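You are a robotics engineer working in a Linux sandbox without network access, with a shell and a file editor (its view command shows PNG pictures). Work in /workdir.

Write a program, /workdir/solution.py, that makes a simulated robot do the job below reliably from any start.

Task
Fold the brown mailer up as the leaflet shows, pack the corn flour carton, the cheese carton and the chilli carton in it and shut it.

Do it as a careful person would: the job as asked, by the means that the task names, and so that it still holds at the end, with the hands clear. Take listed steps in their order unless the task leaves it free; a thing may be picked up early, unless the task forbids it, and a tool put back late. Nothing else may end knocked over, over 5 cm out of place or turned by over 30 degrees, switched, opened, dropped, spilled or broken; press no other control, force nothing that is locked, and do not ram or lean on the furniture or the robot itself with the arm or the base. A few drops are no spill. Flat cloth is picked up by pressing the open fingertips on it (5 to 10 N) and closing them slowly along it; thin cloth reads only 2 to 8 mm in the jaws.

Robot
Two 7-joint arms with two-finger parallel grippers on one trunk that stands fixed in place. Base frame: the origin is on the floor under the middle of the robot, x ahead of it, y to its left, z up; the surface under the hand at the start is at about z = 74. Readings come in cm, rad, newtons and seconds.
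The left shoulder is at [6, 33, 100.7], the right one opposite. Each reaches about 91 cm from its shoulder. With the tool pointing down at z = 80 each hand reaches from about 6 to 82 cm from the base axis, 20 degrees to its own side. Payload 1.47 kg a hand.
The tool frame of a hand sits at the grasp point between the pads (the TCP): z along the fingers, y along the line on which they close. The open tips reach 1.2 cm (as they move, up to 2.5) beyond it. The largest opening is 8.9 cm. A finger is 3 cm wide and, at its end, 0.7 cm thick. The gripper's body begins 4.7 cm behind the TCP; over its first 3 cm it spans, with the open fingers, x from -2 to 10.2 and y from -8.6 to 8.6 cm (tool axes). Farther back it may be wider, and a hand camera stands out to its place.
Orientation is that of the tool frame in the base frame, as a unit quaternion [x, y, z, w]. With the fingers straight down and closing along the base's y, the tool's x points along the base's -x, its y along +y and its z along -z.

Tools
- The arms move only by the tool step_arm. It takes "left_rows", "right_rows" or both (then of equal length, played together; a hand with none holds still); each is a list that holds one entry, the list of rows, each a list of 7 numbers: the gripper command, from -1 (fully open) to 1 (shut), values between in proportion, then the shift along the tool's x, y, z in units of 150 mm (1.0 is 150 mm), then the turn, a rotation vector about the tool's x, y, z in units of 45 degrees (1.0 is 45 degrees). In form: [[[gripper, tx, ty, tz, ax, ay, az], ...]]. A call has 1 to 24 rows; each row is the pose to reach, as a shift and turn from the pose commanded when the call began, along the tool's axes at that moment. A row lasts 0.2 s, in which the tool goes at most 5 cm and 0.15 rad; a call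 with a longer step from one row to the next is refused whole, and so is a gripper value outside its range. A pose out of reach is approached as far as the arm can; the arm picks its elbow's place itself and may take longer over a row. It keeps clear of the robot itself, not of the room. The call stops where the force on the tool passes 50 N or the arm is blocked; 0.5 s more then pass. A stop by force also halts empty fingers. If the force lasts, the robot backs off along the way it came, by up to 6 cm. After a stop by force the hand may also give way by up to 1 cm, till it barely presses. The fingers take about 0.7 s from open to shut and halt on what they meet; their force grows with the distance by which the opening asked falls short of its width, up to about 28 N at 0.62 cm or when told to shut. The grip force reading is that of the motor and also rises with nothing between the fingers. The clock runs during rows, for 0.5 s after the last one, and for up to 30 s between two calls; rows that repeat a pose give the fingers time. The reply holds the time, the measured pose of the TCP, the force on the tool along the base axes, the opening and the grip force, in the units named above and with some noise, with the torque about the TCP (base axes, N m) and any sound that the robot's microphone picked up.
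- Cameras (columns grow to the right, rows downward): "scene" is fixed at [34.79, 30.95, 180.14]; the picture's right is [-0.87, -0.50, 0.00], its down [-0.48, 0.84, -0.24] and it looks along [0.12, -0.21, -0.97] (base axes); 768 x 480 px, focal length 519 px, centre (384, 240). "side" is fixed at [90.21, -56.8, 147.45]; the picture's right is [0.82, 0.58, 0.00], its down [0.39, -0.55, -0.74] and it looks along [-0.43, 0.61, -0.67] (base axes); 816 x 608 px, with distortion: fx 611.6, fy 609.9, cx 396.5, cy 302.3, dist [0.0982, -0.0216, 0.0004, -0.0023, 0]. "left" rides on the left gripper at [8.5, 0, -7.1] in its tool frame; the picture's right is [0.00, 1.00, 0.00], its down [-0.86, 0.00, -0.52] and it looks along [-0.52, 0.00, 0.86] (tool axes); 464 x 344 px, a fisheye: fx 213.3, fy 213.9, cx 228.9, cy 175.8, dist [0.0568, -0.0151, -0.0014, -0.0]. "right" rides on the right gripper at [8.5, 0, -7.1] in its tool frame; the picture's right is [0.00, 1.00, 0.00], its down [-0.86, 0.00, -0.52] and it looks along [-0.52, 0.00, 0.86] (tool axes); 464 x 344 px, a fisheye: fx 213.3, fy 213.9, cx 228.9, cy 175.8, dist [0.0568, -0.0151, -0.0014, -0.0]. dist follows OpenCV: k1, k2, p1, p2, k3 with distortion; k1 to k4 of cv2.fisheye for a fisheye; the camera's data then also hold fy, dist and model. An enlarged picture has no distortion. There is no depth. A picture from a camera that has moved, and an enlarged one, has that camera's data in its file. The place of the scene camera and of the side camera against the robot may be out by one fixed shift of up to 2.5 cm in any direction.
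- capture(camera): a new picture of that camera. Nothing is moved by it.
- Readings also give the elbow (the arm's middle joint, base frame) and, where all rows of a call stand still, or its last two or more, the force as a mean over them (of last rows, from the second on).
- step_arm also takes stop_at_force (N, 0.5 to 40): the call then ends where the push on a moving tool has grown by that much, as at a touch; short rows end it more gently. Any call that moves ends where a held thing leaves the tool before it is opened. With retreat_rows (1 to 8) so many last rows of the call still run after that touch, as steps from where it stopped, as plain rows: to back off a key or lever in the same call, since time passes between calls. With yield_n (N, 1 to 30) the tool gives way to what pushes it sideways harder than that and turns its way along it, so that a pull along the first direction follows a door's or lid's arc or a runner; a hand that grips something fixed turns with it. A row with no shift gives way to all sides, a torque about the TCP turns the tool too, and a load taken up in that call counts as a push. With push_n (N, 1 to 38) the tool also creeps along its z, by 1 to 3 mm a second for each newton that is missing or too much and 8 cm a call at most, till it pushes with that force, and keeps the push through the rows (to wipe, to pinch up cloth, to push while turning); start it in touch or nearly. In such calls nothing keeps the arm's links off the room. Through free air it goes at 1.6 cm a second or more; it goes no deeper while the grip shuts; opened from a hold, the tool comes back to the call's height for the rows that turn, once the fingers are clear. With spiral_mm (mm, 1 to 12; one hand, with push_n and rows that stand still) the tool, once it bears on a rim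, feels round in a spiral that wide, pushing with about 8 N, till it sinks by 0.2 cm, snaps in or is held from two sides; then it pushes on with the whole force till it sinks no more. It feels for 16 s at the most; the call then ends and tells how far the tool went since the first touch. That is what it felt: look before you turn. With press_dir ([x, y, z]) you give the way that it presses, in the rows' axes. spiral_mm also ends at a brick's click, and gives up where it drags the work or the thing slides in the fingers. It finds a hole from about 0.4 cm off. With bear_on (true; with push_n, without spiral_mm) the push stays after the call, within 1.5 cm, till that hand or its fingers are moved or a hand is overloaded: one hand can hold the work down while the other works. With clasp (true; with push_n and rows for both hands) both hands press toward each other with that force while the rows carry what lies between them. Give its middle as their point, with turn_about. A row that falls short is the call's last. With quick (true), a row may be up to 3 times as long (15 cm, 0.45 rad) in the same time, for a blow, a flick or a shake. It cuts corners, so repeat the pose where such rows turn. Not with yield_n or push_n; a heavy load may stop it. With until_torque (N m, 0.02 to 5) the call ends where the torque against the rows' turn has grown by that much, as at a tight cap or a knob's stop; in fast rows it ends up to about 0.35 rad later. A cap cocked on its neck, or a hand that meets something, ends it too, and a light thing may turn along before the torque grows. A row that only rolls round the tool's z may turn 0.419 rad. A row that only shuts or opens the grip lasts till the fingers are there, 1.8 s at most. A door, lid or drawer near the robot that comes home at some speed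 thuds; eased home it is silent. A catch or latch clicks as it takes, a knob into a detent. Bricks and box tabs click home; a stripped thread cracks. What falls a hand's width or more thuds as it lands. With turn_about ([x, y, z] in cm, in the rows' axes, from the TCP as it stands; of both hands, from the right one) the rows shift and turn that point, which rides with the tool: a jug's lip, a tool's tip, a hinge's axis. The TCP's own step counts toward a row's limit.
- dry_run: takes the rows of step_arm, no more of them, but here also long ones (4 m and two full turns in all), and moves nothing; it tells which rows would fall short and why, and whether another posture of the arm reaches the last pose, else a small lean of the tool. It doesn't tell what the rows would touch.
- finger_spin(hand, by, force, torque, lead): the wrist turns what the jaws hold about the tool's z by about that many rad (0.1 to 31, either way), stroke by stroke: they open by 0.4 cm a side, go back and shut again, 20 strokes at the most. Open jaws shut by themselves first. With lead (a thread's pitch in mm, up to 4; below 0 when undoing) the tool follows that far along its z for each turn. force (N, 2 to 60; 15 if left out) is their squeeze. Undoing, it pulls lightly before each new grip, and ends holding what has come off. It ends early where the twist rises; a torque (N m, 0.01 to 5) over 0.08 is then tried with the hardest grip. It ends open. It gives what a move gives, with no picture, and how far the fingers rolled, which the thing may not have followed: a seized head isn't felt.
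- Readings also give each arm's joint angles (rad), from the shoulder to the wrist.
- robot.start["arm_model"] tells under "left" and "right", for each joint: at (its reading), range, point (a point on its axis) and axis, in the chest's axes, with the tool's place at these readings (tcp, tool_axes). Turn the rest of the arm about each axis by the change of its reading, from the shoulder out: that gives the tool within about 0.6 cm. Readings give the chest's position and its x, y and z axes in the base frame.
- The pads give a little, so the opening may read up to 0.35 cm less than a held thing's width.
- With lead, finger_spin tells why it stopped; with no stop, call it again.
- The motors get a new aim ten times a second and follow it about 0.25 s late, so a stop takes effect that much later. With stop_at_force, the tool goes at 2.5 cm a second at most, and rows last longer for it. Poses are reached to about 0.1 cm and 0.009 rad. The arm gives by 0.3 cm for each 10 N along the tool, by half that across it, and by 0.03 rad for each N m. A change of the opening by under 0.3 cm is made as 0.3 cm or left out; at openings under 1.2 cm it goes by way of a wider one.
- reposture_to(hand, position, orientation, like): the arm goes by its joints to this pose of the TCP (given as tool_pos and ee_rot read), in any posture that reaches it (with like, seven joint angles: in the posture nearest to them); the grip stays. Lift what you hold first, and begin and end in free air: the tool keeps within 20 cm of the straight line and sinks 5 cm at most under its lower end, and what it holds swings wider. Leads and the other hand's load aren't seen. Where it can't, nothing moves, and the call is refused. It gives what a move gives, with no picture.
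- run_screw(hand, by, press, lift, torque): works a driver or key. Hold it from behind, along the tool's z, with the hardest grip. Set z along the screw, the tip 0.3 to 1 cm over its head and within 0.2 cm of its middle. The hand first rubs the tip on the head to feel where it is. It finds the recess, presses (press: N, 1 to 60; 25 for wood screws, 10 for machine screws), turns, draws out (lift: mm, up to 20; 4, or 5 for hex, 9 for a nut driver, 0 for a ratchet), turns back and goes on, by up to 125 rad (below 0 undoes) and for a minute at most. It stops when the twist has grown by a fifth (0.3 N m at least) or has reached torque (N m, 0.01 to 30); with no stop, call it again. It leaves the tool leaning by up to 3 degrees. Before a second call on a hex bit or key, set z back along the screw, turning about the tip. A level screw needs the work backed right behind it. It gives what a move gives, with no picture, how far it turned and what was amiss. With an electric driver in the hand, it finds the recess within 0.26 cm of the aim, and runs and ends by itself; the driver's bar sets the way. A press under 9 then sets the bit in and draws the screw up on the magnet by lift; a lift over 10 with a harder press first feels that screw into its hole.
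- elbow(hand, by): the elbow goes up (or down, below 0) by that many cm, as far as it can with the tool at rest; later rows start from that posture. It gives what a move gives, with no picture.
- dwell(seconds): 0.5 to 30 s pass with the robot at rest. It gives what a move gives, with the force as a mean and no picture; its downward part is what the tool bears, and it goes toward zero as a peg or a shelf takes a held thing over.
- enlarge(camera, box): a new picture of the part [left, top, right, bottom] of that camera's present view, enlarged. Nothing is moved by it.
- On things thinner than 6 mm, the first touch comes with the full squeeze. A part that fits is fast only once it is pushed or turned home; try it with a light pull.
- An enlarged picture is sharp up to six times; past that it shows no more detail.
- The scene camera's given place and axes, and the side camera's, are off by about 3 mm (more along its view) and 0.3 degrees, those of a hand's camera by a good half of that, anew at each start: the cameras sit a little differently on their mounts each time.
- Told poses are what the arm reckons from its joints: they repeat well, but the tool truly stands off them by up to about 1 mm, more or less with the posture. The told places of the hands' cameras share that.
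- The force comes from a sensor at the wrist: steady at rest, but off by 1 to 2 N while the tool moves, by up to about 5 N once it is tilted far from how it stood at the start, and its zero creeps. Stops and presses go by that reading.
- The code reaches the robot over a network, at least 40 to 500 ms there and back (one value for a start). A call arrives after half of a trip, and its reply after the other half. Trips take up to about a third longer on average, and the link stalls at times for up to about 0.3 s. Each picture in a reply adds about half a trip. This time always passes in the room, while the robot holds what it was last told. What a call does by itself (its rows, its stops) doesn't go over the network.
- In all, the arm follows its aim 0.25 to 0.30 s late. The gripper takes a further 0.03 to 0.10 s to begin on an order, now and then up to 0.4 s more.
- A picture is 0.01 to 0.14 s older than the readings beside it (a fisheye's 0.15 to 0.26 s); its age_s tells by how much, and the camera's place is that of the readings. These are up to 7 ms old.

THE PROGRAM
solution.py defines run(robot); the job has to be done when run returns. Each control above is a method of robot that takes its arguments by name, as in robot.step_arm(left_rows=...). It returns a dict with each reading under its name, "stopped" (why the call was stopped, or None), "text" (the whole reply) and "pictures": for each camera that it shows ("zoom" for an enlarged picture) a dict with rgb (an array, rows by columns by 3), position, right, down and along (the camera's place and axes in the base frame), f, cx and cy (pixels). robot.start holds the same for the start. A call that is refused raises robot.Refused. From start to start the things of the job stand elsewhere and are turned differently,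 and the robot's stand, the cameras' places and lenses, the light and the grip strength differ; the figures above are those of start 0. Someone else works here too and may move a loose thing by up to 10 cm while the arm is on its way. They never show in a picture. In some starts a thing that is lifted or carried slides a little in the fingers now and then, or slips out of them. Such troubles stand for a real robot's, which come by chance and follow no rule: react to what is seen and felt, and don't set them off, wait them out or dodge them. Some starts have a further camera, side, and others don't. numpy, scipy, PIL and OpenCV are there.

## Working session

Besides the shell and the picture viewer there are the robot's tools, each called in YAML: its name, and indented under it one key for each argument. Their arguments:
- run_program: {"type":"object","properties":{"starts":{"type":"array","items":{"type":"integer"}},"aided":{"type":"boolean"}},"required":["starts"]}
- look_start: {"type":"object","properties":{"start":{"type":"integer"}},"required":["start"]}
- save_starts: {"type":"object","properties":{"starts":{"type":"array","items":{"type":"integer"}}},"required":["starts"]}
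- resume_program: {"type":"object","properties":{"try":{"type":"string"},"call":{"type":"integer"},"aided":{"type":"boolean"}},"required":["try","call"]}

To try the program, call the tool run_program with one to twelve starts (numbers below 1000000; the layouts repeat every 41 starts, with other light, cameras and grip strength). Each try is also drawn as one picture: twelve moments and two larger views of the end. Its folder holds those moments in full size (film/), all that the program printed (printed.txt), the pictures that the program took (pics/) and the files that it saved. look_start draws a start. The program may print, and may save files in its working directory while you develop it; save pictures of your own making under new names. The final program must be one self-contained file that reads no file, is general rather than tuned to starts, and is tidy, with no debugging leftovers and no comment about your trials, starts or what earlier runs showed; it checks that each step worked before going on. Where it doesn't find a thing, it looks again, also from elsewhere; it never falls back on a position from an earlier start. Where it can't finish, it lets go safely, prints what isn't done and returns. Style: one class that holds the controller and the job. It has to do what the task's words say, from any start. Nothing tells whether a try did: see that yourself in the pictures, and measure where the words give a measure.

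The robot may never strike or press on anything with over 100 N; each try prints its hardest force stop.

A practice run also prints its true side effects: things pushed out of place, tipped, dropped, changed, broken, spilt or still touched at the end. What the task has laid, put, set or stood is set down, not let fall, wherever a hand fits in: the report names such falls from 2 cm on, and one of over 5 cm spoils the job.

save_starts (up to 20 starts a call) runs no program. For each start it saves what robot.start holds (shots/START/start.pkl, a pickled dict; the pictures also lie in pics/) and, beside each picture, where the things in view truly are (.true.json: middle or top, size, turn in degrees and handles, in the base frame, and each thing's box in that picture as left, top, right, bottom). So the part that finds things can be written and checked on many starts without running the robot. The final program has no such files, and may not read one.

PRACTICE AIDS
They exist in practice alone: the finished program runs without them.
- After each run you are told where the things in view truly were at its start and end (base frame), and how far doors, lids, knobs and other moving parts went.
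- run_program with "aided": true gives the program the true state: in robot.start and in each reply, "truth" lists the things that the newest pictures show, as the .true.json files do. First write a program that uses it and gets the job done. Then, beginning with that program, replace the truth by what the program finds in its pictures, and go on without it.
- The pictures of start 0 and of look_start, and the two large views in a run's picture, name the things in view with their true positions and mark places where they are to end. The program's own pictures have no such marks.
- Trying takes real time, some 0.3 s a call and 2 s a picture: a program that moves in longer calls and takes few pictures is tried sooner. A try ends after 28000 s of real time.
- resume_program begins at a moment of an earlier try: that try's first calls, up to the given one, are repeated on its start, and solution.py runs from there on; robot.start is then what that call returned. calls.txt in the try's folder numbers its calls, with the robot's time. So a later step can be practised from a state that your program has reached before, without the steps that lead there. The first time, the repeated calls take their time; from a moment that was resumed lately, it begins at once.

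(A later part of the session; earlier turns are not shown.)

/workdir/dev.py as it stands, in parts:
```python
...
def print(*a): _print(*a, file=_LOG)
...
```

```bash
cd /workdir && cmp solution.py bak/solution_108.py && echo same && wc -l solution.py && ls -d runs/108_* && python3 -c "
from PIL import Image, ImageDraw
import glob
ds=sorted(glob.glob('runs/108_*'))
print(Image.open(ds[0]+'/film.png').size)
M=Image.new('RGB',(1280,200*5))
for i,d in enumerate(ds):
    im=Image.open(d+'/film.png').convert('RGB').crop((640,400,1280,600))
    ImageDraw.Draw(im).text((5,185),d,fill=(255,0,0))
    M.paste(im,((i%2)*640,(i//2)*200))
M.save('m108.png')
"; ls runs/108_start41 runs/108_start41/film; cat runs/108_start41/printed.txt
```

```text
same
1277 solution.py
runs/108_start104
runs/108_start41
runs/108_start43
runs/108_start44
runs/108_start46
runs/108_start47
runs/108_start48
runs/108_start49
runs/108_start51
runs/108_start86
(1280, 1000)
runs/108_start41:
calls.txt
film
film.png
pics
printed.txt
solution.py

runs/108_start41/film:
00_0s.png
01_36s.png
02_60s.png
03_105s.png
04_134s.png
05_189s.png
06_240s.png
07_334s.png
08_415s.png
09_569s.png
10_669s.png
11_743s.png
The mailer is folded, packed and shut.
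```

View /workdir/runs/108_start41/film.png

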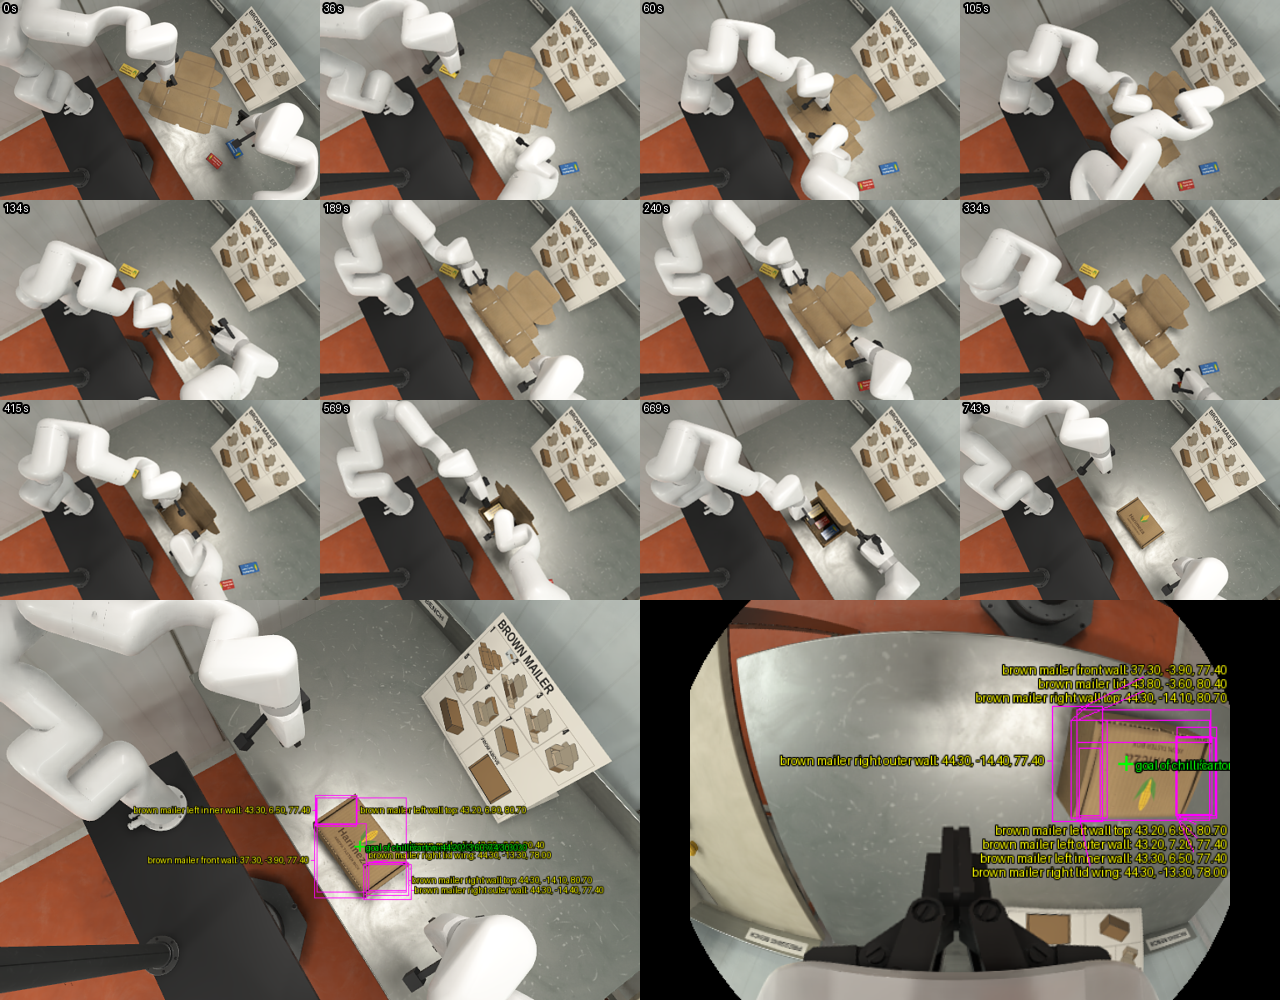

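View /workdir/m108.png

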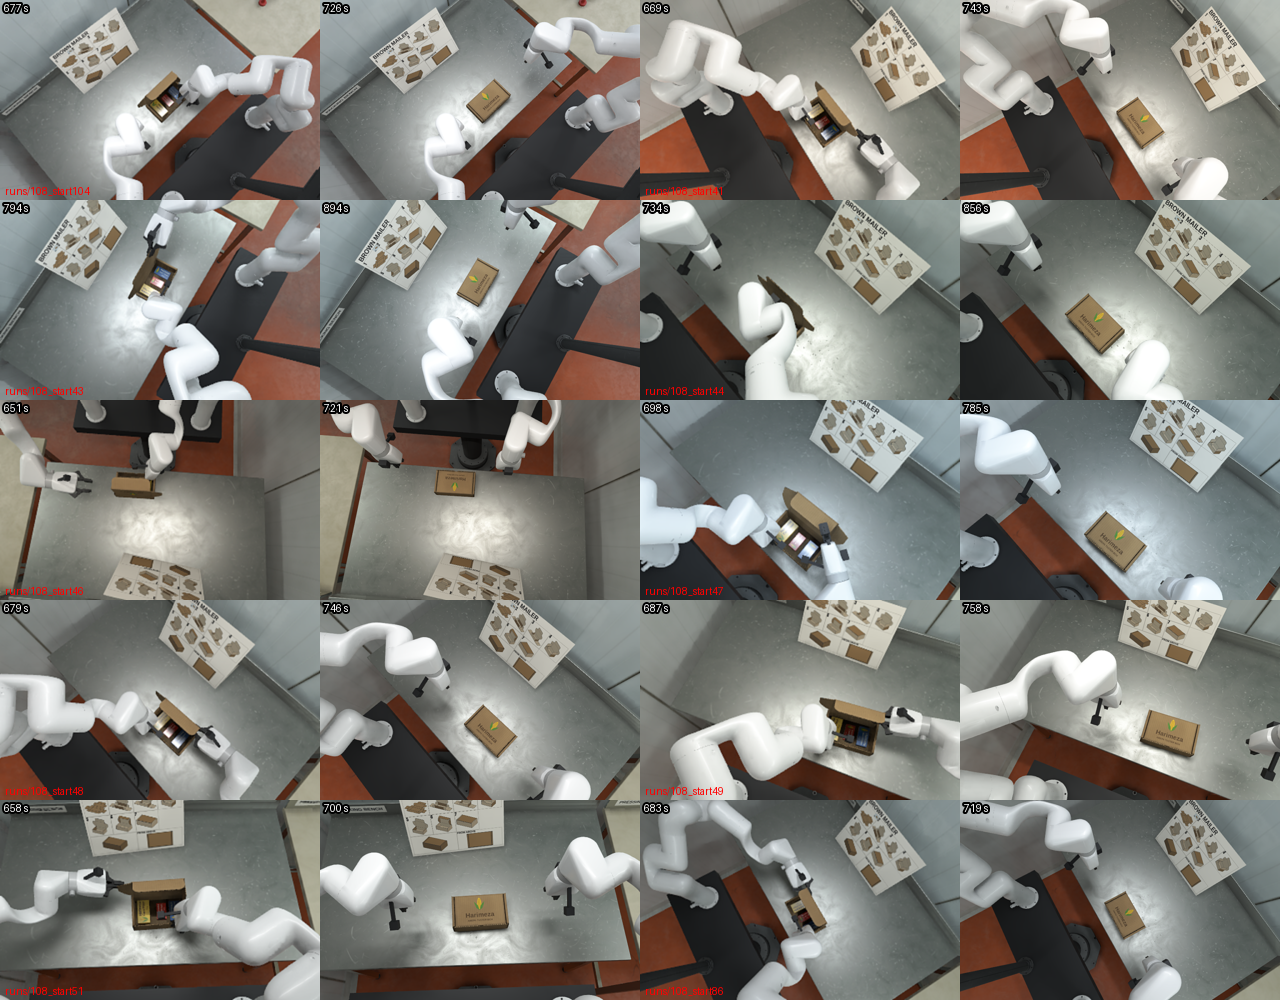

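```bash
cd /workdir && for d in runs/108_*; do echo -n "$d: "; cmp -s $d/solution.py solution.py && echo -n "same file; "; cat $d/printed.txt; done; grep -nE "truth|open\(|pickle|imwrite|\.save\(|np\.load|^class |^def |print\(" solution.py
```

```text
runs/108_start104: same file; The mailer is folded, packed and shut.
runs/108_start41: same file; The mailer is folded, packed and shut.
runs/108_start43: same file; The mailer is folded, packed and shut.
runs/108_start44: same file; The mailer is folded, packed and shut.
runs/108_start46: same file; The mailer is folded, packed and shut.
runs/108_start47: same file; The mailer is folded, packed and shut.
runs/108_start48: same file; The mailer is folded, packed and shut.
runs/108_start49: same file; The mailer is folded, packed and shut.
runs/108_start51: same file; The mailer is folded, packed and shut.
runs/108_start86: same file; The mailer is folded, packed and shut.
18:def vec(*parts):
22:def rot(axis, degrees):
26:def ramp(at, places, values):
30:def wrap(degrees, period=360):
34:class MailerPacker:
1262:                print(f'The {hand} hand could not draw back: {trouble}')
1271:                print(f'Gave up: {trouble}. Not done: ' + ', '.join(name for name, _ in steps[done:]) + '.')
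1273:        print('The mailer is folded, packed and shut.')
1276:def run(robot):
```

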